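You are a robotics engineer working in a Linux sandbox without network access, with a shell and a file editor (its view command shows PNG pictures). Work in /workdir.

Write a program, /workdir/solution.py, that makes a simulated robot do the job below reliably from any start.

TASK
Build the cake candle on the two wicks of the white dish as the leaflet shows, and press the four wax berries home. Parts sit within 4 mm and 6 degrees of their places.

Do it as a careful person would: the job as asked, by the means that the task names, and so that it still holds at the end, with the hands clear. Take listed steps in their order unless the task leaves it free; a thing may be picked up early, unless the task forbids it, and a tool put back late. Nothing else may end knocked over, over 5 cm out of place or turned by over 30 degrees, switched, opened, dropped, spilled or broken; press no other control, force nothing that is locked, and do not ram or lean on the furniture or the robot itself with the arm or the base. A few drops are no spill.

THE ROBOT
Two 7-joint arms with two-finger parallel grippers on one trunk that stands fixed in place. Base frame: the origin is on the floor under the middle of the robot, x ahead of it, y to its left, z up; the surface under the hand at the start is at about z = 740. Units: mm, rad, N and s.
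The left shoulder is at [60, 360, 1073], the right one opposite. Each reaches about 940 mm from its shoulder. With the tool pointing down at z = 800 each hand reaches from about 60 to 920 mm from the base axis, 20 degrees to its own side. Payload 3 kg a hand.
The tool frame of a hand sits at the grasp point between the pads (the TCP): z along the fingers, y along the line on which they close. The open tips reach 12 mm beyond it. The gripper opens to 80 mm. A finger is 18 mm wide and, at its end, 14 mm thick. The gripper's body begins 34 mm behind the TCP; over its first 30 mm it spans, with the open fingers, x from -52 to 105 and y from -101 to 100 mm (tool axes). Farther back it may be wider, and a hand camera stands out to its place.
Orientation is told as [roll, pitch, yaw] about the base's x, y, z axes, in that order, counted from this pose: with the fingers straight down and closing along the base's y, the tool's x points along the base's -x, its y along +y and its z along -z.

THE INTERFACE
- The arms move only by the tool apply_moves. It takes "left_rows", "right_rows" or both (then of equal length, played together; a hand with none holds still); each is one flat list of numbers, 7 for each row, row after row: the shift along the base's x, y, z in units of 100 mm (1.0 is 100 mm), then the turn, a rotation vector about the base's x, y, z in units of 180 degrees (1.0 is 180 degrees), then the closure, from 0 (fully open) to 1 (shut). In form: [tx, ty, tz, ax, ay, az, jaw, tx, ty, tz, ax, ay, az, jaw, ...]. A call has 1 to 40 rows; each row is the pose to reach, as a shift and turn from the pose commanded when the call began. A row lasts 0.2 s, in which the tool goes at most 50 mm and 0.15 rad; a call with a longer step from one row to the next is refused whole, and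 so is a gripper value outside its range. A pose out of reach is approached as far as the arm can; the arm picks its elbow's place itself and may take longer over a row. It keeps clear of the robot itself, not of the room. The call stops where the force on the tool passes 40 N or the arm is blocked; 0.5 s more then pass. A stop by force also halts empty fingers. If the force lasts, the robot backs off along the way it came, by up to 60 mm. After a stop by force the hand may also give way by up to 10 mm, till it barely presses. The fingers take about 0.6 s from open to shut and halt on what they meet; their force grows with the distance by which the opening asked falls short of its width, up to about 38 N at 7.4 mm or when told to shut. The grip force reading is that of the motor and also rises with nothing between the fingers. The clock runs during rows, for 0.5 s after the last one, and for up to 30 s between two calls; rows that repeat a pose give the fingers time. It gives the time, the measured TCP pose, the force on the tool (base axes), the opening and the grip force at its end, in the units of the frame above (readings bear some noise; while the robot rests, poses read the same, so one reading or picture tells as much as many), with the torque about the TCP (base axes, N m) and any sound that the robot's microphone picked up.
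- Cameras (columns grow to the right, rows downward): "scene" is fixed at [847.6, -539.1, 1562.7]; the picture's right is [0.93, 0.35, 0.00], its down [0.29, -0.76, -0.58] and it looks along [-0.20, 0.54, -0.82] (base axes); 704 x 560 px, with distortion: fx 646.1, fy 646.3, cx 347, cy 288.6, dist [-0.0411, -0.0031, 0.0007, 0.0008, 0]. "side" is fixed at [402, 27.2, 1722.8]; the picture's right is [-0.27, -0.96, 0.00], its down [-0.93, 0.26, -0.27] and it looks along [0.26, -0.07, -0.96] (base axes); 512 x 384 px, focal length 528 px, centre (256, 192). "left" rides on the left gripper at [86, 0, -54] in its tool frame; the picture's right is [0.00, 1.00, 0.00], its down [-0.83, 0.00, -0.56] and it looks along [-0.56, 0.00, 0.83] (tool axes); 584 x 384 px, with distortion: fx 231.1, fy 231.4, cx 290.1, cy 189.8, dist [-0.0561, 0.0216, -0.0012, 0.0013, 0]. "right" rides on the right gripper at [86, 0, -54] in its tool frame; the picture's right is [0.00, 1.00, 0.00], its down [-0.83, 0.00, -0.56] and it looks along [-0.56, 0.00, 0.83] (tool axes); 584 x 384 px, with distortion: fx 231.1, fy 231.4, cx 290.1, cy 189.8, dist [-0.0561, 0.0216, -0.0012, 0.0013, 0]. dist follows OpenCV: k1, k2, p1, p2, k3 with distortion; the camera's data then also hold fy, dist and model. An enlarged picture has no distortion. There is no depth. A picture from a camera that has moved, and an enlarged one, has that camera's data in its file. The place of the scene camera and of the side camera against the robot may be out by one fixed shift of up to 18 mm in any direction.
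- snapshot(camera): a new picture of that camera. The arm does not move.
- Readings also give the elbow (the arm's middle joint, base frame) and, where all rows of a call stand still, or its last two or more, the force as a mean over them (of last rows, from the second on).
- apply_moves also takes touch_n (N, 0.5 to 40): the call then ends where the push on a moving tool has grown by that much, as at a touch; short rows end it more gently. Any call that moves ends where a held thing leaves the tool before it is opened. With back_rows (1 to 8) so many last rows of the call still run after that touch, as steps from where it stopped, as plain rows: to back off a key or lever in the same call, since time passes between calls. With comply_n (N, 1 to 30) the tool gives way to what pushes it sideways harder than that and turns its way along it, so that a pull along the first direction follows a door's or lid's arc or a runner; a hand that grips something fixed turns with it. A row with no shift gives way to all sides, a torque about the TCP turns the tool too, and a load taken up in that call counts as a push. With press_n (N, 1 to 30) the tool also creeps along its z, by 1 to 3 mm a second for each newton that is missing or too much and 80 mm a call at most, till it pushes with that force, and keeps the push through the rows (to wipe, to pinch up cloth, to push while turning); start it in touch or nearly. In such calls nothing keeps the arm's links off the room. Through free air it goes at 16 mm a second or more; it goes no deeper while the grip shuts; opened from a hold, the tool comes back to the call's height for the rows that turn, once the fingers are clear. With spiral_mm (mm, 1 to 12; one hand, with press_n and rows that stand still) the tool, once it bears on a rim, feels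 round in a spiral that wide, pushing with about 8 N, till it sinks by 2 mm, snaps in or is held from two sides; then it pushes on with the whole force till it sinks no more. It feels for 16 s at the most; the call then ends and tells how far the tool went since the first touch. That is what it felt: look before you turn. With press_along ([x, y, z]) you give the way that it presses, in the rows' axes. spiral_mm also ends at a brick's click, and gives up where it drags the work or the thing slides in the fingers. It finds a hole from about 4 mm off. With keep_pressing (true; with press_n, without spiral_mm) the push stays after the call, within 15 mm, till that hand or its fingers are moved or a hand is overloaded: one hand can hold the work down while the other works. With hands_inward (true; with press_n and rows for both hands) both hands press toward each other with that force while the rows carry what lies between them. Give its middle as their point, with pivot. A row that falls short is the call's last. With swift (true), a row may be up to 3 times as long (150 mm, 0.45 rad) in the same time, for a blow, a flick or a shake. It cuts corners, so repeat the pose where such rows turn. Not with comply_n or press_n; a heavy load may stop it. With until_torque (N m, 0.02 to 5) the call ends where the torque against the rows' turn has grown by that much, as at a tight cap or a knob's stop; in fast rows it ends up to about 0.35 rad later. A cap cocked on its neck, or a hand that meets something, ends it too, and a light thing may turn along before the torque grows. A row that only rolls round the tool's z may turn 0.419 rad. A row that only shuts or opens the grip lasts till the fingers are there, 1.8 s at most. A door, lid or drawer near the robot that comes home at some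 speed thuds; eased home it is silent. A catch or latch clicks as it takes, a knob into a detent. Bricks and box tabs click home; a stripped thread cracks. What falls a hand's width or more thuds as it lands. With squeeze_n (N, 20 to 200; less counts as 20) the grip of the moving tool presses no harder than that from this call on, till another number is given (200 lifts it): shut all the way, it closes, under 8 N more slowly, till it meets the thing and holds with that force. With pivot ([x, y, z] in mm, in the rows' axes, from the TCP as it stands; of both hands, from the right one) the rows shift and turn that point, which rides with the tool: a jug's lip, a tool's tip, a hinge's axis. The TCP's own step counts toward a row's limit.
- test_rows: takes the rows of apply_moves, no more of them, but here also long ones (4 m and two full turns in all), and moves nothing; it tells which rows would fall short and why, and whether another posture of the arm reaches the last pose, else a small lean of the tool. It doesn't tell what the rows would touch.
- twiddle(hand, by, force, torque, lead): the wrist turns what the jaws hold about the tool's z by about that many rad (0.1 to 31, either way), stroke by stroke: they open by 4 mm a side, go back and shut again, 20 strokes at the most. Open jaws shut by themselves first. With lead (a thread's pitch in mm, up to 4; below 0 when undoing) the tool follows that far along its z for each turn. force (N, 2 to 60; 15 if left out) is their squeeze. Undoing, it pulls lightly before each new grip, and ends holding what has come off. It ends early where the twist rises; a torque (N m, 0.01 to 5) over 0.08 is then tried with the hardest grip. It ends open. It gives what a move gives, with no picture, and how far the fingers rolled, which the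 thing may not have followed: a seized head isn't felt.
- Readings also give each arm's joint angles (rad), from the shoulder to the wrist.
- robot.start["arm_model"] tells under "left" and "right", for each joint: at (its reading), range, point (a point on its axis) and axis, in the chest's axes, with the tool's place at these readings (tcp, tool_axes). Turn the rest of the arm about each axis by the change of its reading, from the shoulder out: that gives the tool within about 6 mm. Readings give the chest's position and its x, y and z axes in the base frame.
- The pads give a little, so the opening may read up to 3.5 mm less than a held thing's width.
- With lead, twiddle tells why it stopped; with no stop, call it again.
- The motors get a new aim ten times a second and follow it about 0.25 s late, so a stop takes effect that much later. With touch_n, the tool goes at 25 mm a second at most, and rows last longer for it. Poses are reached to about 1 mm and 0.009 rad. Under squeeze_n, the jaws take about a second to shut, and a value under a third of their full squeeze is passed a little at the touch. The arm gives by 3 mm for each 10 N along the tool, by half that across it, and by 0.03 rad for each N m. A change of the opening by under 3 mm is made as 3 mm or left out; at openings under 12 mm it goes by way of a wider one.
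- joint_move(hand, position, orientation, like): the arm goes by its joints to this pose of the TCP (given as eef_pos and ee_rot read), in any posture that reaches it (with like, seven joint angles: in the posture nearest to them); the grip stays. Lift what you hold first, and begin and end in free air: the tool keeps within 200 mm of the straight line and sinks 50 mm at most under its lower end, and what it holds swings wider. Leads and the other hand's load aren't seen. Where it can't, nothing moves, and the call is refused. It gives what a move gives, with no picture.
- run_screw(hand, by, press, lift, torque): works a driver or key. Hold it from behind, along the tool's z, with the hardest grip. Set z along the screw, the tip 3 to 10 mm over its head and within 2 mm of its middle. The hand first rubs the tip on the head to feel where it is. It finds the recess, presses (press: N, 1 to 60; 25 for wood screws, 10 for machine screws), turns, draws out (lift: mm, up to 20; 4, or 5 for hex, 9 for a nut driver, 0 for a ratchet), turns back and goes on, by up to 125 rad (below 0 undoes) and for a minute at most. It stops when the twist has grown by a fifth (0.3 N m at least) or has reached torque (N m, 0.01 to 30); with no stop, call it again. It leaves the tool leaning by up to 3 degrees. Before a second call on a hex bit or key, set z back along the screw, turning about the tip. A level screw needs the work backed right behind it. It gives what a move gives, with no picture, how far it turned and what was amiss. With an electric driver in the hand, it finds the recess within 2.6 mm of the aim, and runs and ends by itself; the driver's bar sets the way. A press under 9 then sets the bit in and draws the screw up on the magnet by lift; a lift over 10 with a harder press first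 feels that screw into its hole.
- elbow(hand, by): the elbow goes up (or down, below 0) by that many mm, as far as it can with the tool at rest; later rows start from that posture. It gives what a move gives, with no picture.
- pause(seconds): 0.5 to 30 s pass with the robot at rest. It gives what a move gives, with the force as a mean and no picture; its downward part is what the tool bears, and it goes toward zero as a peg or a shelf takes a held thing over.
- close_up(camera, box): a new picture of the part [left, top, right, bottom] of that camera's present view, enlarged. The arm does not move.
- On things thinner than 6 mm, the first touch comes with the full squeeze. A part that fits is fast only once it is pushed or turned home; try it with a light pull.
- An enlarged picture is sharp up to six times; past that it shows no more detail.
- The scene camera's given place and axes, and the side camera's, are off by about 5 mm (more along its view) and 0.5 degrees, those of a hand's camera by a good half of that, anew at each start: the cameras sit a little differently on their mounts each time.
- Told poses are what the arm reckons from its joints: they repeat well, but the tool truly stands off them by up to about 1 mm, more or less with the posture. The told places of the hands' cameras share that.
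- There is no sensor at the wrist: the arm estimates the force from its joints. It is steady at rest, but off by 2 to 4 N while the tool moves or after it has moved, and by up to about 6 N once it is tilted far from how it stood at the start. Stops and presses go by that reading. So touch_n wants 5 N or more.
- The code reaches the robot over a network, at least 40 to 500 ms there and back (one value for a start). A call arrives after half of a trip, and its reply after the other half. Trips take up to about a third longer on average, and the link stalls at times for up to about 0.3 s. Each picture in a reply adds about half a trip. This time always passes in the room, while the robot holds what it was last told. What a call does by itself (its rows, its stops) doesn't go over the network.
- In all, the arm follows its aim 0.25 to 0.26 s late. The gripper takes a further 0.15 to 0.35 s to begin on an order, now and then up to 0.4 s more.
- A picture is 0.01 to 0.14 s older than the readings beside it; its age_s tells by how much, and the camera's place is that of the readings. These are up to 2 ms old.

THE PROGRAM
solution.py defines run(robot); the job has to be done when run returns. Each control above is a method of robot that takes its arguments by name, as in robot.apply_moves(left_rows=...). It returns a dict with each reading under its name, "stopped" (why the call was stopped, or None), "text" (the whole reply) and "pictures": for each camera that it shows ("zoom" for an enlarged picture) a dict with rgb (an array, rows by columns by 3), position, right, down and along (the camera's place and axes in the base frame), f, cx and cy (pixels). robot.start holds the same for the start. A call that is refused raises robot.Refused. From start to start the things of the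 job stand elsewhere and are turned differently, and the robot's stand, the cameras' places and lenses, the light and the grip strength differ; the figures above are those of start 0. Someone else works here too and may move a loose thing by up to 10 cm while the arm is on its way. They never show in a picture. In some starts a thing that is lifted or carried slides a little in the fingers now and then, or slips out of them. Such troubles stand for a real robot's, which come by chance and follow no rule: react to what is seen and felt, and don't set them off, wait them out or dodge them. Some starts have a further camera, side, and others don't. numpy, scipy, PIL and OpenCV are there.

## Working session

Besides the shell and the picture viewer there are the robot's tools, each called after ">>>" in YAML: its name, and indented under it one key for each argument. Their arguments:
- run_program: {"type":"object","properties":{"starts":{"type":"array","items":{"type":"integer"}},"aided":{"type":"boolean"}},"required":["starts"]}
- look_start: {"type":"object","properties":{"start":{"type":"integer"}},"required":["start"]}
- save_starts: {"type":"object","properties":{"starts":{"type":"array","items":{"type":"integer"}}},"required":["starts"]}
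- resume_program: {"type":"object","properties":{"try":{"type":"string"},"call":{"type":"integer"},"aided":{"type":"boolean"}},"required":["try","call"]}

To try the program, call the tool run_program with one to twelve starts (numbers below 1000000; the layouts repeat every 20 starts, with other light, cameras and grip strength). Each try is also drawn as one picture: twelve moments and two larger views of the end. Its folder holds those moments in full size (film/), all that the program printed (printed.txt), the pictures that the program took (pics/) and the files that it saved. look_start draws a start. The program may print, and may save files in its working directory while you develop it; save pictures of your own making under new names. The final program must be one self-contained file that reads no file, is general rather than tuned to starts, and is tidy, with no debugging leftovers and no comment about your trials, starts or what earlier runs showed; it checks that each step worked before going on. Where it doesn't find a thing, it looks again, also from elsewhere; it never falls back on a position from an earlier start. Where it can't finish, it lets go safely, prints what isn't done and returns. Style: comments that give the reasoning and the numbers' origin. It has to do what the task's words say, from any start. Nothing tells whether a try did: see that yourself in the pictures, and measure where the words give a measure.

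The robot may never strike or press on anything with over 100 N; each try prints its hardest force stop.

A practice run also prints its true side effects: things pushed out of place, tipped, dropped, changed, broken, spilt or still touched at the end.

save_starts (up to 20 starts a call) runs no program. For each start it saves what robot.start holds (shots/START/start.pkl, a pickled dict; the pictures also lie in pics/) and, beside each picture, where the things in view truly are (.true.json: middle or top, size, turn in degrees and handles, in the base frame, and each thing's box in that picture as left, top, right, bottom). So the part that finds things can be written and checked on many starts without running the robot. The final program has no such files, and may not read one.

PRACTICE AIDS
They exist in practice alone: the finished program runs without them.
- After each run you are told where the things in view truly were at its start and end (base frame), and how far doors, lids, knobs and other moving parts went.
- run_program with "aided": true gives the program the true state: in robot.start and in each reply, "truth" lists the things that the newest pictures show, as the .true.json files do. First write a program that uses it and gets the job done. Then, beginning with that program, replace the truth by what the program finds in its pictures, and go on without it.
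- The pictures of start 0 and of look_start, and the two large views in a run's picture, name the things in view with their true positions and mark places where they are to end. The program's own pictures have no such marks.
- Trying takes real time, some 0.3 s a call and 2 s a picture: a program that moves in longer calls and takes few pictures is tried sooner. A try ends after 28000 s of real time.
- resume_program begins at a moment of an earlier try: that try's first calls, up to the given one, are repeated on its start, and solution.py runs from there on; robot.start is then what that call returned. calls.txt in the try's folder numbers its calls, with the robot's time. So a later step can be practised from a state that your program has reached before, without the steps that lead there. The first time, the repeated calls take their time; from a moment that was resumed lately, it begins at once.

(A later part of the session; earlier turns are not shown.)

```bash
cd /workdir && ls && wc -l src/*.py && cat src/a_base.py src/c_hand.py
```

```text
__pycache__
build.sh
dbg.py
geo.py
lib.py
pics
plib.py
res.sh
runs
shots
solution.py
src
start0
tmp
  149 src/a_base.py
  115 src/b_view.py
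  228 src/c_hand.py
  191 src/d_fit.py
  174 src/e_find.py
  113 src/f_scene.py
  545 src/g_job.py
 1515 total
"""Builds the cake candle: six wax layers on the dish's two wicks, then four berries.

Plan
  1. Both hand cameras survey the table; the same pictures calibrate their mounts.
  2. Each layer is taken across its width, measured in the hand and lowered over the wicks.
  3. The berries lie on their sides. One hand takes a berry by its peg and offers it to the
     other, which takes the body from the tip, sets the peg in its socket and presses it home.
Every step is checked by sight or feel and is tried again when it did not work.

Units are mm, N and rad (degrees where a name or comment says so). A pose is a 4 x 4 matrix.
"""
from dataclasses import dataclass
from functools import cache, cached_property
from itertools import combinations, product

import cv2
import numpy as np
from scipy import ndimage
from scipy.optimize import least_squares
from scipy.spatial import KDTree
from scipy.spatial.transform import Rotation

# ---------------------------------------------------------------------------------------------
# The parts. Sizes were measured in enlarged pictures from several sides.
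# ---------------------------------------------------------------------------------------------
TABLE = 740.0
ORDER = ("brown", "cream", "pink", "cream", "yellow", "green")    # the leaflet's steps 2 to 7
THICKNESS = {"brown": 14.0, "cream": 10.0, "pink": 14.0, "yellow": 14.0, "green": 11.0}
LAYER = (120.0, 50.0)
DISH = (162.0, 88.0)
DISH_TOP = 9.0
WICKS = (-30.0, 30.0)                  # along the dish; the layers' holes lie alike
WICK_TOP = 95.0
BLOCK = (172.0, 34.0, 16.0)            # the wooden berry block, only ever an obstacle here
BLOCK_PITCH = 44.0                     # from one of its four holes to the next
# The leaflet's step 8, with each socket's place along the icing.
SOCKETS = ((-13.0, "blackberry"), (13.0, "blackberry"), (-48.0, "strawberry"), (48.0, "strawberry"))
# A berry's radius along its axis, from the middle of its thick part (0) toward the tip.
BASE = -8.0                            # its flat base, from which the peg sticks out
PEG_END = BASE - 8.8
PEG = [(PEG_END, 1.8), (PEG_END + 1, 2.7), (BASE + 1, 2.7)]
PROFILE = {
    "blackberry": [(BASE, 7.2), (-5.5, 8.6), (-0.7, 9.2), (4, 8.6), (8.5, 6.4), (11.7, 2.0)],
    "strawberry": [(BASE, 7.3), (-4.7, 10.1), (-1, 10.25), (3, 9.8), (7, 7.9), (12.5, 4.9), (14.3, 3.2), (15, 1.0)],
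}

# Colours as (log R/G, log B/G, log G), less those of the table's wood in the same picture:
# that takes out the colour cast and the exposure. Each is a middle and a half range.
COLOUR = {
    "brown": ((0.19, 0.29, -0.80), (0.14, 0.21, 0.60)),
    "pink": ((0.27, 0.60, -0.15), (0.14, 0.16, 0.60)),
    "yellow": ((-0.02, -0.36, 0.10), (0.12, 0.21, 0.55)),
    "green": ((-0.43, 0.20, 0.15), (0.12, 0.11, 0.60)),
    "white": ((-0.18, 0.45, 0.35), (0.10, 0.15, 0.50)),
    "wood": ((0.01, 0.05, -0.20), (0.10, 0.24, 0.75)),
    "pad": ((-0.18, 0.40, -1.55), (0.22, 0.30, 0.85)),       # the black finger pads
    "mat": ((-0.35, 0.38, -0.15), (0.09, 0.11, 0.50)),     # the green table next to the wooden one
}
WOOD_HUE = np.array([0.17, -0.51])     # the wood's own log R/G and log B/G in white light

HANDS = ("left", "right")
UP = np.array([0.0, 0.0, 1.0])
inv = np.linalg.inv
norm = np.linalg.norm


class Trouble(Exception):
    """A step did not work out; it may be tried again."""


# ---------------------------------------------------------------------------------------------
# Geometry
# ---------------------------------------------------------------------------------------------
def unit(v):
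    v = np.asarray(v, float)
    return v / np.maximum(norm(v, axis=-1, keepdims=True), 1e-9)


def across(v, axis):
    """The direction of v's part at right angles to the unit vector axis."""
    return unit(v - axis * np.dot(v, axis))


def wrap(angle, period=2 * np.pi):
    return (angle + period / 2) % period - period / 2


def frame(position=(0, 0, 0), turn=(0, 0, 0)):
    pose = np.eye(4)
    pose[:3, :3] = cv2.Rodrigues(np.array(turn, float))[0]
    pose[:3, 3] = position
    return pose


def flat(x, y, z, yaw):
    return frame((x, y, z), (0, 0, yaw))


def axes(position, x, z):
    """The pose with this z axis whose x axis comes closest to x."""
    z = unit(z)
    x = across(np.asarray(x, float), z)
    pose = frame(position)
    pose[:3, :3] = np.c_[x, np.cross(z, x), z]
    return pose


def put(pose, points):
    return np.asarray(points, float) @ pose[:3, :3].T + pose[:3, 3]


def raised(pose, by):
    return frame((0, 0, by)) @ pose


def at_least(pose, z):
    return raised(pose, max(0.0, z - pose[2, 3]))


def yaw_of(pose):
    return np.arctan2(pose[1, 0], pose[0, 0])


def turn_of(pose):
    return Rotation.from_matrix(pose[:3, :3]).as_rotvec()


def gap(a, b):
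    """Distance and angle between two poses."""
    return norm(a[:3, 3] - b[:3, 3]), norm(turn_of(inv(a) @ b))


DOWN = np.diag([-1.0, 1.0, -1.0, 1.0])


def aim(position, yaw=0.0, pitch=0.0, roll=0.0):
    """A tool pose, in degrees from straight down. A positive pitch raises the camera's side."""
    yaw, pitch, roll = np.radians([yaw, pitch, roll])
    return flat(*position, yaw) @ frame(turn=(0, pitch, 0)) @ frame(turn=(roll, 0, 0)) @ DOWN


def yaw_and_lean(pose):
    """Splits a tool's orientation into a yaw and a lean (a rotation vector) that turns with it."""
    axis = np.cross(-UP, pose[:3, 2])
    lean = unit(axis) * np.arctan2(norm(axis), -pose[2, 2])
    yaw = yaw_of(frame(turn=-lean) @ pose @ DOWN)
    return yaw, put(flat(0, 0, 0, -yaw), lean)


# ---------------------------------------------------------------------------------------------
# The hands
# ---------------------------------------------------------------------------------------------
FINGER_TIP = 12.0                      # beyond the TCP
FINGER_HALF = 9.0                      # half a finger's width
PEG_OPENING = 12.5                     # too narrow to let a berry's base in
NO_LIMIT = {"squeeze_n": 200}          # under a limit the jaws creep and may end 3 mm off the opening asked
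SEEN_BOXES = 7                         # the first of hand_boxes, which its own camera sees


def hand_boxes(opening):
    """The hand as boxes (x, y and z ranges) in the tool frame, as the other hand's camera measured it."""
    finger = [((-9, 9), (0, 14.5), (-6, FINGER_TIP)), ((-10, 10), (6, 20), (-15, -6)), ((-11, 11), (8, 26), (-34, -15))]
    boxes = [(x, sorted(side * (opening / 2 + np.array(y))), z) for side in (1, -1) for x, y, z in finger]
    return np.array(boxes + [
        ((-19, 19), (-101, 101), (-100, -34)), ((-32, 32), (-45, 45), (-106, -60)),        # palm
        ((-52, -29), (-17, 17), (-81, -44)),                                               # box on its back
        ((72, 105), (-14, 14), (-81, -47)), ((25, 90), (-14, 14), (-100, -72)),            # camera, stalk
        ((-45, 45), (-45, 45), (-240, -106)), ((-80, -40), (40, 80), (-140, -106))], float)    # wrist, knob


def corners(box, margin=0.0):
    return np.array(list(product(*(np.asarray(box) + (-margin, margin)))))


def around(point, radius):
    return point + corners([(-radius, radius)] * 3) * 0.75


class Hand:
    """One arm with its gripper and camera."""

    SHOULDER = np.array([60.0, 360.0, 1073.0])
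    WRIST_RANGE = (-3.648, 2.077)      # of the last joint

    def __init__(self, body, name):
        self.body, self.name = body, name
        self.side = 1 if name == "left" else -1
        self.shoulder = self.SHOULDER * (1, self.side, 1)
        self.closure = 0.0
        self.load = None               # the Part that it holds, with its pose in the tool frame
        picture = body.robot.start["pictures"][name]
        self.told_mount = inv(self.pose) @ camera_pose(picture)
        self.mount = self.told_mount
        self.wood = None
        self.first_view = View(self, picture)

    def reading(self, key):
        return np.array(self.body.state[f"{self.name}_{key}"], float)

    @property
    def pose(self):
        roll, pitch, yaw = np.degrees(self.reading("ee_rot"))
        return aim(self.reading("eef_pos"), yaw, pitch, roll)

    @property
    def opening(self):
        return float(self.reading("gripper_width"))

    def posture(self, pose):
        """Spare reach, wrist bend and last joint angle at a pose, with the elbow up.

        From the arm's model: the wrist lies 207 behind the TCP and 88 aside; shoulder to elbow
        is 327 and elbow to wrist 393, and the forearm's axis is 0.21 rad steeper than that line.
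        """
        z = pose[:3, 2]
        behind = pose[:3, 3] - 207 * z
        aside = across((self.shoulder - behind) * (1, 1, 0), z)
        for _ in range(4):
            line = behind + 88 * aside - self.shoulder
            length = norm(line)
            slope = np.arccos(np.clip((393 ** 2 + length ** 2 - 327 ** 2) / (2 * 393 * length), -1, 1)) + 0.21
            forearm = unit(line) * np.cos(slope) - across(UP, unit(line)) * np.sin(slope)
            aside = unit(aside - 2 * across(forearm, z))
        middle = np.mean(self.WRIST_RANGE)
        last = self.side * np.arctan2(aside @ pose[:3, 1], aside @ pose[:3, 0])
        return 719 - length, np.arccos(forearm @ z), middle + wrap(last - middle)

    def strain(self, pose):
        """0 for an easy pose, about 1 at the arm's limits, infinite beyond them."""
        spare, bend, last = self.posture(pose)
        room = min(last - self.WRIST_RANGE[0], self.WRIST_RANGE[1] - last)
        if spare < 4 or room < 0.06 or bend < 0.1:
            return np.inf
        return max(0, 1 - spare / 40) + max(0, 1 - room / 0.5) + max(0, 1 - bend / 0.45)

    def full_yaw(self, pose, last):
        """The tool's yaw, counted on through full turns as the last joint's angle has it."""
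        outward = pose[:2, 3] - self.shoulder[:2]
        expected = np.arctan2(outward[1], outward[0]) + self.side * last
        return expected + wrap(yaw_and_lean(pose)[0] - expected)

    def path(self, targets, step=40.0, turn=0.13):
        """Poses along straight lines through the targets, turning the way the wrist can."""
        poses, start = [], self.pose
        yaw, lean = self.full_yaw(start, self.reading("joint angles")[6]), yaw_and_lean(start)[1]
        for end in targets:
            distance, angle = gap(start, end)
            new_yaw, new_lean = yaw_and_lean(end)
            new_yaw = yaw + wrap(new_yaw - yaw) if angle < 0.3 else self.full_yaw(end, self.posture(end)[2])
            count = int(max(distance / step, (abs(new_yaw - yaw) + norm(new_lean - lean)) / turn)) + 1
            for part in np.arange(1, count + 1) / count:
                position = start[:3, 3] + part * (end[:3, 3] - start[:3, 3])
                poses.append(flat(*position, yaw + part * (new_yaw - yaw)) @ frame(turn=lean + part * (new_lean - lean)) @ DOWN)
            start, yaw, lean = end, new_yaw, new_lean
        return poses

    def rows(self, poses):
        here, rows, last = self.pose, [], np.zeros(3)
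        for pose in poses:
            turn = turn_of(pose @ inv(here))
            last = min(turn, turn - 2 * np.pi * unit(turn), key=lambda way: norm(way - last))    # on past half a turn
            rows += [*(pose[:3, 3] - here[:3, 3]) / 100, *last / np.pi, self.closure]
        return {f"{self.name}_rows": [float(value) for value in rows]}

    def play(self, poses, **options):
        """Runs through the poses, under half a turn to a call; returns why it stopped, or None."""
        for first in range(0, len(poses), 22):
            stopped = self.body.call("apply_moves", **self.rows(poses[first:first + 22]), **options)
            if stopped:
                return stopped
        return None

    def can(self, *targets):
        """Whether the robot itself expects to get through these poses from where the hand is."""
        try:
            return "in reach" in self.body.robot.test_rows(**self.rows(self.path(targets, 150, 0.7)))["text"]
        except self.body.robot.Refused:
            return False

    def move(self, *targets, step=40.0, opening=None):
        """A move through free air, which has to arrive."""
        if opening is not None:
            self.closure = 1 - opening / 80
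        stopped = self.play(self.path(targets, step), **({} if opening is None else NO_LIMIT))
        if not stopped and gap(self.pose, targets[-1])[0] > 2.5:     # a move out of a touch first unbends the arm
            stopped = self.play(self.path(targets[-1:], step))
        distance, angle = gap(self.pose, targets[-1])
        if stopped or distance > 4 or angle > 0.04:
            raise Trouble(f"the {self.name} hand fell short by {distance:.0f} mm and {angle:.2f} rad ({stopped})")

    def is_holding(self):
        """Empty jaws that were told to shut read under 1 mm. A pinch is too light to feel, so it is looked at."""
        if self.load is None or self.opening < 2:
            return False
        if self.reading("finger_force") > 2.5:
            return True
        view = self.close_up(around(put(self.pose, self.load.place), 25))
        return view.mask(self.load.kind).sum() / view.scale(self.pose[:3, 3]) ** 2 > 30        # square mm

    def settle(self, target, within=0.5):
        """Takes out what the joints' friction leaves of a move, up to about 1 mm."""
        for _ in range(3):
            distance, angle = gap(self.pose, target)
            if distance < within and angle < 0.01:
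                return
            self.move(target, step=15)

    def feel(self, target, force=7.0, step=5.0):
        """Goes toward the target until it touches something; returns how far it stayed short."""
        direction = unit(target[:3, 3] - self.pose[:3, 3])
        self.play(self.path([target], step), touch_n=force)
        return float((target[:3, 3] - self.pose[:3, 3]) @ direction)

    def open(self, opening):
        self.closure, self.load = 1 - opening / 80, None
        self.play([self.pose], **NO_LIMIT)
        self.body.call("pause", seconds=0.5)       # the fingers may begin that late

    def shut(self, force):
        self.closure = 1.0
        self.play([self.pose], squeeze_n=force)
        self.body.call("pause", seconds=0.5)

    def pinch(self):
        """Takes a peg with the lightest grip that holds.

        Told to shut, the jaws would meet so thin a thing with their full squeeze, which breaks it.
        Told an opening less than 1 mm under its width, they halt on it with about 4 N.
        """
        for opening in (4.9, 4.7, 4.5):
            self.open(opening)
            note('pinch', opening, self.opening, self.reading('finger_force'))
            if self.reading("finger_force") > 2:
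                return
            self.open(PEG_OPENING)

    def fingers(self):
        return [put(self.pose, corners(box, 1)) for box in hand_boxes(self.opening)[:SEEN_BOXES]]

    def snapshot(self, before=()):
        return View(self, self.body.robot.snapshot(camera=self.name)["pictures"][self.name], before)

    def close_up(self, points, before=()):
        """An enlarged picture of the part of the view that holds these points, with solids before them."""
        whole = self.first_view
        pixels = whole.pixels(points, self.pose @ self.mount)
        middle, half = (pixels.max(0) + pixels.min(0)) / 2, np.maximum(np.ptp(pixels, axis=0) / 2 + 4, 32)
        low, high = np.maximum(middle - half, 0), np.minimum(middle + half, whole.size)
        if np.any(high - low < 16):
            raise Trouble(f"the {self.name} camera does not face what it should look at")
        reply = self.body.robot.close_up(camera=self.name, box=[int(v) for v in (*low, *high)])
        return View(self, reply["pictures"]["zoom"], before)

    def facing(self, point, distance, yaw, pitch):
        """The tool pose whose camera has the point in the middle of its picture."""
        pose = aim((0, 0, 0), yaw, pitch)
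        return frame(point - put(pose @ self.mount, (0, 0, distance))) @ pose


class Body:
    """The robot with its latest readings."""

    def __init__(self, robot):
        self.robot, self.state, self.hands = robot, robot.start, []
        self.hands = [Hand(self, name) for name in HANDS]

    def call(self, control, **arguments):
        try:
            self.state = getattr(self.robot, control)(**arguments)
        except self.robot.Refused as refusal:
            raise Trouble(f"{control} was refused: {refusal}") from refusal
        return self.state["stopped"]

    def other(self, hand):
        return self.hands[1 - self.hands.index(hand)]
```

```bash
cd /workdir && cat src/g_job.py
```

```text
# ---------------------------------------------------------------------------------------------
# The job
# ---------------------------------------------------------------------------------------------
CRUISE = TABLE + 140       # with the TCP this high, a held part clears the finished cake
HOVER = 50.0               # the last look at a part is taken from this far over its grasp
LAYER_OPENING = 63.0       # leaves 6.5 mm to either side; neighbours may lie close
LAYER_SQUEEZE = 30.0
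BERRY_SQUEEZE = 20.0       # the least there is; the full 38 N crush a berry
BODY_GRIP = 6.0            # the TCP's place along a berry's axis that leaves its base 2 mm clear of the tips
ATTEMPTS = 3
# Left-hand survey poses (position, yaw, pitch) that see the table's middle from five sides.
SURVEY = (((600, 170, 1000), 0, 12), ((660, 40, 990), 35, 0), ((660, 60, 980), -75, 25),
          ((590, 250, 990), -165, 34), ((560, 330, 980), -70, 5))


@dataclass(eq=False)
class Grasp:
    cost: float            # about 1 for each thing that is a little awkward
    hand: Hand
    pose: np.ndarray
    opening: float
    readings: tuple        # the least and the greatest opening that it may read when shut
    by_peg: bool = False


class Job:
    def __init__(self, robot):
        self.body = Body(robot)
        self.hands = self.body.hands
        self.scene = Scene()
        self.calibrated = self.up_to_date = False

    # -- Getting about --------------------------------------------------------------------------
    def is_free(self, hand, pose, obstacles, margin, opening=None):
        room = self.scene.room(pose, opening or hand.opening, obstacles, hand.load)
        return min(room) >= margin and np.isfinite(hand.strain(pose))

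    def travel(self, hand, target, opening=None):
        """Goes straight up, across and straight down, by the way that strains the arm least."""
        start, obstacles = hand.pose, self.scene.obstacles()
        widest = max(hand.opening, opening or 0)
        middle = (530, np.clip((start[1, 3] + target[1, 3]) / 2, -250, 250), CRUISE)

        def stops(pose):
            """Between both ends the hand may stand upright, or turn over the table's middle."""
            upright = aim(pose[:3, 3], np.degrees(yaw_and_lean(pose)[0]))
            return [], [upright], [frame(middle, turn_of(pose))], [frame(middle, turn_of(upright))]

        def effort(way):
            return 0.15 * len(way) + max(hand.strain(pose) for pose in hand.path([at_least(pose, CRUISE) for pose in way], 60, 0.2))

        ways = [[start, *first, *second, target] for first, second in product(stops(start), stops(target))]
        for way, z in product(sorted(ways, key=effort), CRUISE + np.array([0, 40, 100])):
            route = [at_least(pose, z) for pose in way]
            climb = len(hand.path(route[:1], 25))
            if all(self.is_free(hand, pose, obstacles, 10, widest) for pose in hand.path(route, 25)[climb:]) and hand.can(*route):
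                hand.move(route[0])
                hand.move(*route[1:], target, opening=opening)
                return
        raise Trouble(f"the {hand.name} hand has no free way")

    def park(self, hand):
        """Out of the other hand's way and out of its pictures."""
        target = aim((480, 420 * hand.side, 1050))
        if gap(hand.pose, target)[0] < 10:
            return
        if self.scene.dish is None or hand.pose[2, 3] > CRUISE + 90 and hand.pose[0, 3] < 680:
            hand.move(target)
        else:
            self.travel(hand, target)

    def stereo(self, hand, point, margin=5):
        """Close-ups of a berry from either side of where the hand is, as far out as there is room."""
        here, obstacles, views = hand.pose, self.scene.obstacles(), []
        for side in (-1, 1):
            # Going back as well brings the berry out from behind the fingers.
            sideways = unit(here[:3, 1] * (1, 1, 0)) * side - 0.7 * unit(here[:3, 0] * (1, 1, 0))
            pose = here
            for _ in range(4):
                if self.is_free(hand, frame(10 * sideways) @ pose, obstacles, margin):
                    pose = frame(10 * sideways) @ pose
            hand.move(pose)
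            views.append(hand.close_up(around(point, 30)))
        hand.move(here)
        return views

    # -- Knowing the table ----------------------------------------------------------------------
    def survey(self):
        views = []
        for hand in self.hands:
            self.park(self.body.other(hand))
            own = []
            for (x, y, z), yaw, pitch in SURVEY:
                hand.move(aim((x, y * hand.side, z), yaw * hand.side, pitch), opening=None if hand.load else 80)
                own.append(hand.snapshot([put(hand.pose, solid) for solid in hand.load.solids(4)] if hand.load else []))
            self.park(hand)
            for _ in range(2):         # the second round starts from a better idea of the wood
                hand.wood = np.median([view.wood() for view in own], 0)
            views += own
        scene = self.scene
        scene.update(views)
        if not self.calibrated:
            for hand in self.hands:
                calibrate(hand, [view for view in views if view.hand is hand], [scene.dish] + scene.loose)
            self.calibrated = True
            scene.update(views)
        for part in [scene.dish] + scene.loose:
            hidden = [solid for other in scene.cake() for solid in other.solids(3)]
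            part.pose = fit(part.kind, part.pose, [view for view in views if view.shows(part.place)], (5, 5, 0, 0, 0, 0.1), 8, hidden)[0]
        scene.add_berries(views)
        scene.add_clutter(views)

    def lying(self, kind):
        """The loose part of this kind that lies nearest to the dish."""
        parts = [part for part in self.scene.loose if part.kind == kind]
        if not parts:
            raise Trouble(f"no {kind} shows")
        return min(parts, key=lambda part: norm(part.place - self.scene.dish.place))

    # -- Taking up and setting down ---------------------------------------------------------------
    def choose(self, part, grasps):
        """The least awkward grasp that the arm reaches and that has room."""
        obstacles, rated = self.scene.obstacles(part), []
        for grasp in grasps:
            distance, angle = gap(grasp.hand.pose, raised(grasp.pose, HOVER))
            grasp.cost += min(distance / 60 + 2 * angle, 0.8) + 0.1 * (grasp.hand.side * grasp.pose[1, 3] < 0)
            grasp.cost += grasp.hand.strain(grasp.pose) + grasp.hand.strain(at_least(grasp.pose, CRUISE))
        for grasp in sorted(grasps, key=lambda grasp: grasp.cost):
            if np.isinf(grasp.cost) or (len(rated) > 5 and grasp.cost > min(rated)[0]):
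                break
            room, height = self.scene.room(grasp.pose, grasp.opening, obstacles)
            if room > 1.2 and height > 1.2:
                rated.append((grasp.cost + max(0, 8 - room) ** 2 / 16, len(rated), grasp))
        for _, _, grasp in sorted(rated)[:12]:
            self.park(self.body.other(grasp.hand))
            if grasp.hand.can(at_least(grasp.pose, CRUISE), grasp.pose):
                return grasp
        raise Trouble(f"there is no room to take the {part.kind}")

    def measure(self, hand, part):
        """Looks closely at a lying part from over it."""
        if part.is_berry:
            views = self.stereo(hand, part.place)
            pose, agreement = lying_berry(views, part.kind, berry_near(views, part.kind, part.place), part.pose)
        else:
            berries = [solid for other in self.scene.loose if other.is_berry for solid in other.solids(2)]
            pose, agreement = fit(part.kind, part.pose, [hand.snapshot()], (8, 8, 0.3, 0, 0, 0.15), 10, berries)
        note('measure', part.kind, pose[:3, 3], gap(pose, part.pose), np.degrees(np.arccos(pose[2, 2])), agreement)
        if agreement < 0.55:
            raise Trouble(f"the {part.kind} is not where it was")
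        part.pose = pose

    def take(self, part, grasps):
        """Takes up a part by the best of grasps(part), looking again when the hand is over it."""
        grasp = self.choose(part, grasps(part))
        for _ in range(4):
            hand = grasp.hand
            self.travel(hand, raised(grasp.pose, HOVER), grasp.opening)
            self.measure(hand, part)
            earlier, grasp = grasp, self.choose(part, grasps(part))
            distance, angle = gap(earlier.pose, grasp.pose)
            if grasp.hand is hand and distance < 9 and angle < 0.3:
                break
        else:
            raise Trouble(f"the {part.kind} keeps looking different")
        note('grasp', hand.name, grasp.cost, grasp.by_peg, grasp.pose[:3, 3], np.degrees(yaw_and_lean(grasp.pose)[1]), self.scene.room(grasp.pose, grasp.opening, self.scene.obstacles(part)))
        hand.move(raised(grasp.pose, HOVER - 10), opening=grasp.opening)
        if hand.feel(grasp.pose) > 3:
            raise Trouble(f"the fingers met something on their way round the {part.kind}")
        hand.settle(grasp.pose)
        if grasp.by_peg:
            hand.pinch()
        else:
            hand.shut(BERRY_SQUEEZE if part.is_berry else LAYER_SQUEEZE)
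        reading = hand.opening
        note('shut', reading, hand.reading('finger_force'))
        if not grasp.readings[0] < reading < grasp.readings[1]:
            hand.open(grasp.opening)
            raise Trouble(f"the fingers shut to {reading:.0f} mm on the {part.kind}")
        hand.load = Part(part.kind, inv(hand.pose) @ part.pose)
        self.scene.loose.remove(part)
        hand.move(raised(hand.pose, 25), step=10)
        self.check_grip(hand)
        return grasp

    def check_grip(self, hand):
        if not hand.is_holding():
            raise Trouble(f"the {hand.load.kind} slipped out of the {hand.name} hand")

    def set_down(self, hand):
        """Lays what the hand holds on a free part of the table."""
        load, obstacles = hand.load, self.scene.obstacles()
        opening = hand.opening + 12
        # A layer is laid flat. A berry is let down by an upright hand and topples as it will.
        grip = DOWN if load.is_berry else inv(load.pose)
        lowest = put(grip, np.vstack([*load.solids(), corners(hand_boxes(0)[0], 1)]))[:, 2].min()
        yaws = sorted(np.radians(np.arange(0, 360, 30)), key=lambda yaw: gap(flat(0, 0, 0, yaw) @ grip, hand.pose)[1])
        for spot, yaw in product(self.scene.free_spots(24 if load.is_berry else 34)[:200], yaws):
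            pose = flat(*spot, TABLE - lowest, yaw) @ grip
            if hand.strain(pose) < 0.5 and self.scene.room(pose, opening, obstacles, load)[0] > 7:
                break
        else:
            raise Trouble(f"there is no room to lay down the {load.kind}")
        self.travel(hand, raised(pose, 35))
        hand.feel(pose)
        self.check_grip(hand)
        part = Part(load.kind, hand.pose @ load.pose)
        self.scene.loose.append(part)
        hand.open(opening)
        hand.move(raised(hand.pose, HOVER))
        return part

    # -- The layers -------------------------------------------------------------------------------
    def release(self, hand, grip, obstacles):
        """How the hand with this grip (its pose on the layer) best lets go: cost, turn and height.

        Under the palm the wicks' ends would meet the hand before the lowest layers are down, so
        those slide the last 30 mm or less, guided by the wicks.
        """
        options = [(np.inf, 0, 0)]
        for turn in (0, np.pi):
            pose = self.scene.seat(self.scene.stacked) @ flat(0, 0, 0, turn) @ grip
            strain = hand.strain(pose) + hand.strain(at_least(pose, CRUISE))
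            for lift in np.arange(0, 42 if np.isfinite(strain) else 0, 3):
                if self.scene.room(raised(pose, lift), LAYER_OPENING, obstacles)[0] > 1.5:
                    options.append((strain + lift / 60 + 0.02 * gap(pose, hand.pose)[1], turn, lift))
                    break
        return min(options)

    def layer_grasps(self, layer):
        grasps, wicks = [], self.scene.wicks()
        for offset, pitch, hand in product((0, 14, -14, 28, -28, 42, -42), (0, 12, -12, 24, -24), self.hands):
            # The tips' lowest corner ends 2.5 mm over the underside, below the cream's beads.
            height = 2.5 + FINGER_TIP * np.cos(np.radians(pitch)) + FINGER_HALF * abs(np.sin(np.radians(pitch)))
            grip = aim((offset, 0, height), 0, pitch)
            # A hand that cannot reach the dish may still bring the layer nearer.
            cost = abs(offset) / 35 + abs(pitch) / 30 + min(self.release(hand, grip, wicks)[0], 9)
            grasps += [Grasp(cost, hand, layer.pose @ flat(0, 0, 0, turn) @ grip, LAYER_OPENING, (45, 53)) for turn in (0, np.pi)]
        return grasps

    def sight_dish(self, hand, view):
        """Measures the dish anew, from what shows of it past the cake and the hand's load."""
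        scene = self.scene
        hidden = [solid for part in scene.cake() for solid in part.solids(3)]
        if hand.load is not None:
            hidden += [put(view.tool, solid) for solid in hand.load.solids(2)]
        pose, agreement = fit("dish", scene.dish.pose, [view], (5, 5, 0.3, 0, 0, 0.1), 6, hidden)
        note('dish', pose[:3, 3], gap(pose, scene.dish.pose), agreement)
        if agreement < 0.55:
            return False
        scene.dish.pose = pose
        return True

    def thread(self, hand):
        """Lowers the held layer over the wicks and lets go of it."""
        scene, layer = self.scene, hand.load
        cost, turn, _ = self.release(hand, inv(layer.pose), scene.obstacles(scene.dish))
        if np.isinf(cost):
            raise Trouble(f"the {hand.name} hand cannot bring the {layer.kind} to the dish")

        def with_underside_at(z):
            seat = scene.seat(scene.stacked)
            return raised(seat, z - seat[2, 3]) @ flat(0, 0, 0, turn) @ inv(layer.pose)

        tips = TABLE + WICK_TOP
        self.travel(hand, with_underside_at(tips + 14))
        for _ in range(6):
            self.check_grip(hand)
            view = hand.snapshot()
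            pose, agreement = fit(layer.kind, layer.pose, [view], (8, 0.5, 2, 0.01, 0.1, 0.02), 10, holder=hand)
            note('held', put(inv(layer.pose), pose[:3, 3]), np.degrees(turn_of(inv(layer.pose) @ pose)), agreement)
            if agreement < 0.5:
                raise Trouble(f"the {layer.kind} does not sit in the hand as it did")
            layer.pose = pose
            if not self.sight_dish(hand, view):
                # The layer may be hiding it: look past the layer's side.
                here = hand.pose
                self.travel(hand, at_least(here @ frame((-30, -90 * np.sign(here[0, 1]), 0)), CRUISE + 20))
                if not self.sight_dish(hand, hand.snapshot()):
                    raise Trouble("the dish is not where it was")
                self.travel(hand, with_underside_at(tips + 14))
            distance, angle = gap(hand.pose, with_underside_at(tips + 14))
            if distance > 4 or angle > 0.05:
                hand.move(with_underside_at(tips + 14))
                continue
            hand.move(with_underside_at(tips + 4), step=5)
            hand.settle(with_underside_at(tips + 4))
            lift = self.release(hand, inv(layer.pose), scene.obstacles(scene.dish))[2]
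            # Wicks that miss the holes stop the layer at their tips, 24 mm or more short.
            short = hand.feel(with_underside_at(scene.seat(scene.stacked)[2, 3] + lift), 6, 4)
            note('thread', lift, short, hand.reading('wrist_force'))
            self.check_grip(hand)
            if short < 8:
                break
            hand.move(with_underside_at(tips + 14), step=15)
        else:
            raise Trouble(f"the {layer.kind} does not go over the wicks")
        hand.open(LAYER_OPENING)
        hand.move(at_least(hand.pose, CRUISE), step=20)

    def add_layer(self):
        scene = self.scene
        layer = self.lying(ORDER[scene.stacked])
        for berry in [part for part in scene.loose if part.is_berry]:
            if KDTree(layer.surface()).query(berry.surface())[0].min() < 3.5:       # lies on it or leans on it
                self.set_down(self.take(berry, self.body_grasps).hand)
        hand = self.take(layer, self.layer_grasps).hand
        self.thread(hand)
        if not scene.has_grown([hand.snapshot()]):
            raise Trouble(f"the {layer.kind} does not show on the cake")
        scene.stacked += 1

    # -- The berries ------------------------------------------------------------------------------
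    def peg_grasps(self, berry):
        """Grasps on the peg alone, with the body beside the fingers, on the side away from the camera."""
        axis, grasps = berry.pose[:3, 2], []
        if abs(axis[2]) > 0.7:
            return grasps
        for pitch, roll, depth, hand in product((0, 9, -9), (0, 10, -10, 20, -20), (5, 7, 8.5), self.hands):
            # The pads' edge keeps 2.4 mm off the base, whose rim comes nearer in a slanted grasp.
            edge = put(berry.pose, (0, 0, BASE - 2.4 - 7.5 * abs(np.tan(np.radians(pitch)))))
            square = axes(edge, -axis, across(-UP, axis))
            pose = square @ frame(turn=(np.radians(roll), 0, 0)) @ frame(turn=(0, np.radians(pitch), 0)) @ frame((FINGER_HALF, 0, -depth))
            grasps.append(Grasp(abs(pitch) / 8 + abs(roll) / 20 + (depth - 5) / 4, hand, pose, PEG_OPENING, (3, 7), True))
        return grasps

    def body_grasps(self, berry):
        """Grasps round the body, to move it to where there is room; best across its axis."""
        axis, grasps = berry.pose[:3, 2], []
        heading = np.degrees(np.arctan2(axis[1], axis[0]))
        leans = ((0, 0), (15, 0), (-15, 0), (30, 0), (-30, 0), (0, 12), (0, -12), (15, 12), (15, -12), (-15, 12), (-15, -12))
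        for yaw, (pitch, roll), depth in product(range(0, 360, 15), leans, (4.5, 7, 9)):
            pose = aim(berry.place, heading + yaw, pitch, roll) @ frame((0, 0, -depth))
            widths = put(inv(pose), berry.surface())[:, 1]
            pose = pose @ frame((0, (widths.max() + widths.min()) / 2, 0))
            cost = 4 + 3 * (axis @ pose[:3, 1]) ** 2 + abs(pitch) / 40 + abs(roll) / 15 + (depth - 4.5) / 4
            grasps += [Grasp(cost, hand, pose, np.ptp(widths) + 9, (13, 34)) for hand in self.hands]
        return grasps

    def hand_over(self, giver):
        """Stands the berry up in the giver's fingers, and the other hand takes its body from above.

        Two grips at once add up to more than the wax bears. So the giver first slackens its grip,
        till the berry's base rests on the sides of its fingers with the peg hanging between them.
        """
        taker, obstacles, berry = self.body.other(giver), self.scene.obstacles(), giver.load

        def standing():
            """The berry's pose in the giver's frame once it rests there."""
            return axes((BASE - FINGER_HALF, 0, put(berry.pose, (0, 0, BASE))[2]), (0, 0, 1), (-1, 0, 0))

        def taking(offer):
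            return offer @ standing() @ frame((0, 0, BODY_GRIP)) @ frame(turn=(np.pi, 0, 0))

        def sight():
            guess = giver.pose @ berry.pose
            views = self.stereo(taker, guess[:3, 3])
            guess[:3, 3] = berry_near(views, berry.kind, guess[:3, 3])
            pose, agreement = fit(berry.kind, guess, views, (3, 3, 3, 0.15, 0.15, 0), 5)
            berry.pose = inv(giver.pose) @ pose
            note('offer', offer[:3, 3], berry.place, berry.pose[:3, 2], agreement)
            if agreement < 0.5 or berry.pose[0, 2] > -0.87 or standing()[2, 3] > FINGER_TIP - 2:
                raise Trouble(f"the {berry.kind} has shifted in the fingers")

        # The giver's fingers point up a little, so that the berry leans away from their tips.
        for height, spot, swing in product((135, 165, 200), self.scene.free_spots(35)[:240:4], (10, 0, 25)):
            offer = aim((*spot, TABLE + height), (swing - 90) * giver.side, -97)
            away, ready = offer @ frame((0, 0, -60)), taking(offer) @ frame((0, 0, -45))
            poses = ((giver, offer), (giver, away), (taker, taking(offer)), (taker, ready))
            if all(hand.strain(pose) < 0.2 and self.is_free(hand, pose, obstacles, 15, 40) for hand, pose in poses):
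                break
        else:
            raise Trouble("there is no room for the hands to meet")
        self.travel(giver, offer)
        self.travel(taker, ready, 34)
        sight()
        giver.open(8.5)
        try:
            berry.pose = standing()
            sight()
            grasp = frame(put(giver.pose, berry.place) - put(giver.pose, standing()[:3, 3])) @ taking(giver.pose)
            taker.move(grasp @ frame((0, 0, -25)))
            if taker.feel(grasp) > 3:
                raise Trouble("the hands met too early")
            taker.settle(grasp)
            taker.shut(BERRY_SQUEEZE)
            note('taken', taker.opening, taker.reading('finger_force'))
            if not 14 < taker.opening < 23:
                raise Trouble(f"the fingers shut to {taker.opening:.0f} mm on the {berry.kind}")
        except Trouble:
            taker.open(34)
            giver.pinch()
            giver.load = berry
            raise
        taker.load = Part(berry.kind, inv(taker.pose) @ giver.pose @ berry.pose)
        giver.open(20)
        giver.move(away, step=20)
        self.check_grip(taker)
        return taker

    def inspect(self, hand):
        """Measures how the peg sticks out of the hand: the other hand's camera sees it from two sides."""
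        watcher, berry = self.body.other(hand), hand.load
        place = np.array([np.clip(hand.pose[0, 3], 480, 620), np.clip(hand.pose[1, 3], -120, 120), CRUISE + 5])
        # At this pitch the camera looks level; at 230 mm its fingers clear the turning palm.
        self.travel(watcher, watcher.facing(place - 20 * UP, 230, -90 * watcher.side, -56))
        views = []
        for yaw in (-40, -140):
            self.travel(hand, aim(place, yaw * hand.side))
            views.append(watcher.close_up(around(put(hand.pose @ berry.pose, (0, 0, BASE)), 25), hand.fingers()))
        views.append(hand.close_up(around(put(hand.pose, berry.place), 25)))
        self.check_grip(hand)
        pose, agreement = fit(berry.kind, berry.pose, views, (3, 1, 3, 0.2, 0.2, 0), 6, holder=hand)
        note('inspect', berry.place, pose[:3, 3], pose[:3, 2], put(pose, (0, 0, PEG_END)), agreement)
        if agreement < 0.5 or pose[2, 2] > -0.9:
            raise Trouble(f"the {berry.kind} is askew in the hand")
        berry.pose = axes(pose[:3, 3], (1, 0, 0), pose[:3, 2])
        self.park(watcher)

    def look_at_socket(self, hand, pose, along):
        """A close-up from 20 degrees off the vertical, where an error in height matters little."""
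        self.travel(hand, at_least(pose @ frame((-45, 0, 0)), CRUISE), None if hand.load else 40)
        scene, view = self.scene, hand.snapshot()
        hidden = [solid for part in scene.cake() if part.is_berry for solid in part.solids(2)]
        hidden += [put(view.tool, solid) for solid in hand.load.solids(2)] if hand.load else []
        icing, agreement = fit(ORDER[-1], scene.seat(len(ORDER) - 1), [view], (1, 2, 0.7, 0, 0, 0.03), 5, hidden)
        note('icing', put(inv(scene.seat(len(ORDER) - 1)), icing[:3, 3]), agreement)
        if agreement < 0.55:
            raise Trouble("the cake is not where it was")
        return hand.close_up(around(put(scene.socket(along), (0, 0, BASE / 2)), 20))

    def facing_cake(self, hand, along, grip):
        """The cost and the turn of the easier way to hold the hand over a socket, closing across the cake."""
        poses = [(self.scene.socket(along) @ flat(0, 0, 0, turn) @ grip, turn) for turn in (0, np.pi)]
        return min((hand.strain(pose) + hand.strain(raised(pose, 50) @ frame((-45, 0, 0))) + 0.05 * gap(pose, hand.pose)[1], turn)
                   for pose, turn in poses)

    def insert(self, hand, along):
        """Sets the held berry's peg in a socket and lets go."""
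        berry = hand.load
        # The chamfers catch a peg from 2 mm off. After a miss the berry may have slid in the fingers.
        for asides in ([(0, 0)], [(0, 0)], [(0, 0), (2, 0), (-2, 0), (0, 2), (0, -2)]):
            self.inspect(hand)
            place = self.scene.socket(along) @ flat(0, 0, 0, self.facing_cake(hand, along, inv(berry.pose))[1])
            view = self.look_at_socket(hand, place @ inv(berry.pose), along)
            place[:3, 3] = socket_near(view, put(place, (0, 0, BASE))) - BASE * UP
            hand.move(at_least(place @ inv(berry.pose), CRUISE))
            for aside in asides:
                self.check_grip(hand)
                over, inside = [place @ frame((*aside, height)) @ inv(berry.pose) for height in (16, 1)]
                hand.move(over, step=10)
                hand.settle(over, 0.4)
                # The peg runs in freely but for its last 1.2 mm; beside the socket it stops at its full length.
                short = hand.feel(inside, 6, 1.5)
                note('insert', short, hand.reading('wrist_force'), hand.opening)
                self.check_grip(hand)
                if short < 3:
                    hand.open(28)
                    return
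                hand.move(raised(hand.pose, 10), step=10)
        raise Trouble(f"the {berry.kind}'s peg does not find its socket")

    def press_home(self, along, kind):
        """Presses on the standing berry's tip with the shut fingers, harder and harder till it snaps in."""
        scene = self.scene
        grip = frame((0, 0, PROFILE[kind][-1][0] + FINGER_TIP)) @ DOWN
        hand = min(self.hands, key=lambda hand: self.facing_cake(hand, along, grip)[0] + gap(hand.pose, scene.socket(along))[0] / 1000)
        place = scene.socket(along) @ flat(0, 0, 0, self.facing_cake(hand, along, grip)[1])
        self.park(self.body.other(hand))
        view = self.look_at_socket(hand, place @ grip, along)
        pose, agreement = fit(kind, raised(place, 1), [view], (2, 2, 0.5, 0, 0, 0), 5)
        note('stands', put(inv(place), pose[:3, 3]), agreement)
        place[:2, 3] = pose[:2, 3]
        hand.shut(BERRY_SQUEEZE)
        hand.move(at_least(place @ grip, CRUISE), raised(place @ grip, 8), step=20)
        short = hand.feel(raised(place @ grip, -3), 5, 1)
        note('touch', short, hand.pose[:3, 3], hand.reading('wrist_force'))
        for force in range(8, 31, 2):
            hand.play([hand.pose] * 4, press_n=force)
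            note('press', force, hand.pose[:3, 3], hand.reading('wrist_force'))
            if "snap" in self.body.state["text"]:
                note('keys', {k: v for k, v in self.body.state.items() if 'snap' in str(v) and k != 'text'})
                break
        hand.move(at_least(hand.pose, CRUISE), step=15)
        scene.pressed.append((along, kind))

    def add_berry(self, along, kind):
        scene = self.scene
        if (along, kind) not in scene.seated:
            berry = self.lying(kind)
            for _ in range(3):
                grasp = self.take(berry, lambda part: self.peg_grasps(part) + self.body_grasps(part))
                if grasp.by_peg:
                    break
                berry = self.set_down(grasp.hand)
            else:
                raise Trouble(f"the {kind}'s peg cannot be reached")
            self.insert(self.hand_over(grasp.hand), along)
            scene.seated.append((along, kind))
        self.press_home(along, kind)

    # -- The whole --------------------------------------------------------------------------------
    def clear_hands(self):
        """Lifts both hands out of whatever they were at, the upper one first, and parks them."""
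        for hand in sorted(self.hands, key=lambda hand: -hand.pose[2, 3]):
            if not hand.is_holding():
                hand.load = None
            hand.play(hand.path([at_least(hand.pose, CRUISE)], 15))
            self.park(hand)

    def start_afresh(self):
        """Looks at the whole table and lays down what the hands still hold."""
        self.clear_hands()
        self.survey()
        for hand in self.hands:
            if hand.load is not None:
                self.set_down(hand)
                self.survey()

    def achieve(self, is_done, step):
        """Takes the step till its goal is reached, starting afresh after each trouble."""
        for _ in range(ATTEMPTS):
            try:
                if not self.up_to_date:
                    self.start_afresh()
                    self.up_to_date = True
                if not is_done():
                    step()
                return True
            except Trouble as trouble:
                print(f"Starting afresh: {trouble}.")
                note('TROUBLE', trouble)
                self.up_to_date = False
        return False

    def work(self):
        scene = self.scene
        for level in range(len(ORDER)):
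            if not self.achieve(lambda: scene.stacked > level, self.add_layer):
                break
        else:
            for entry in SOCKETS:
                if not self.achieve(lambda: entry in scene.pressed, lambda: self.add_berry(*entry)): break
        self.clear_hands()
        print(scene.stacked, scene.seated)
```

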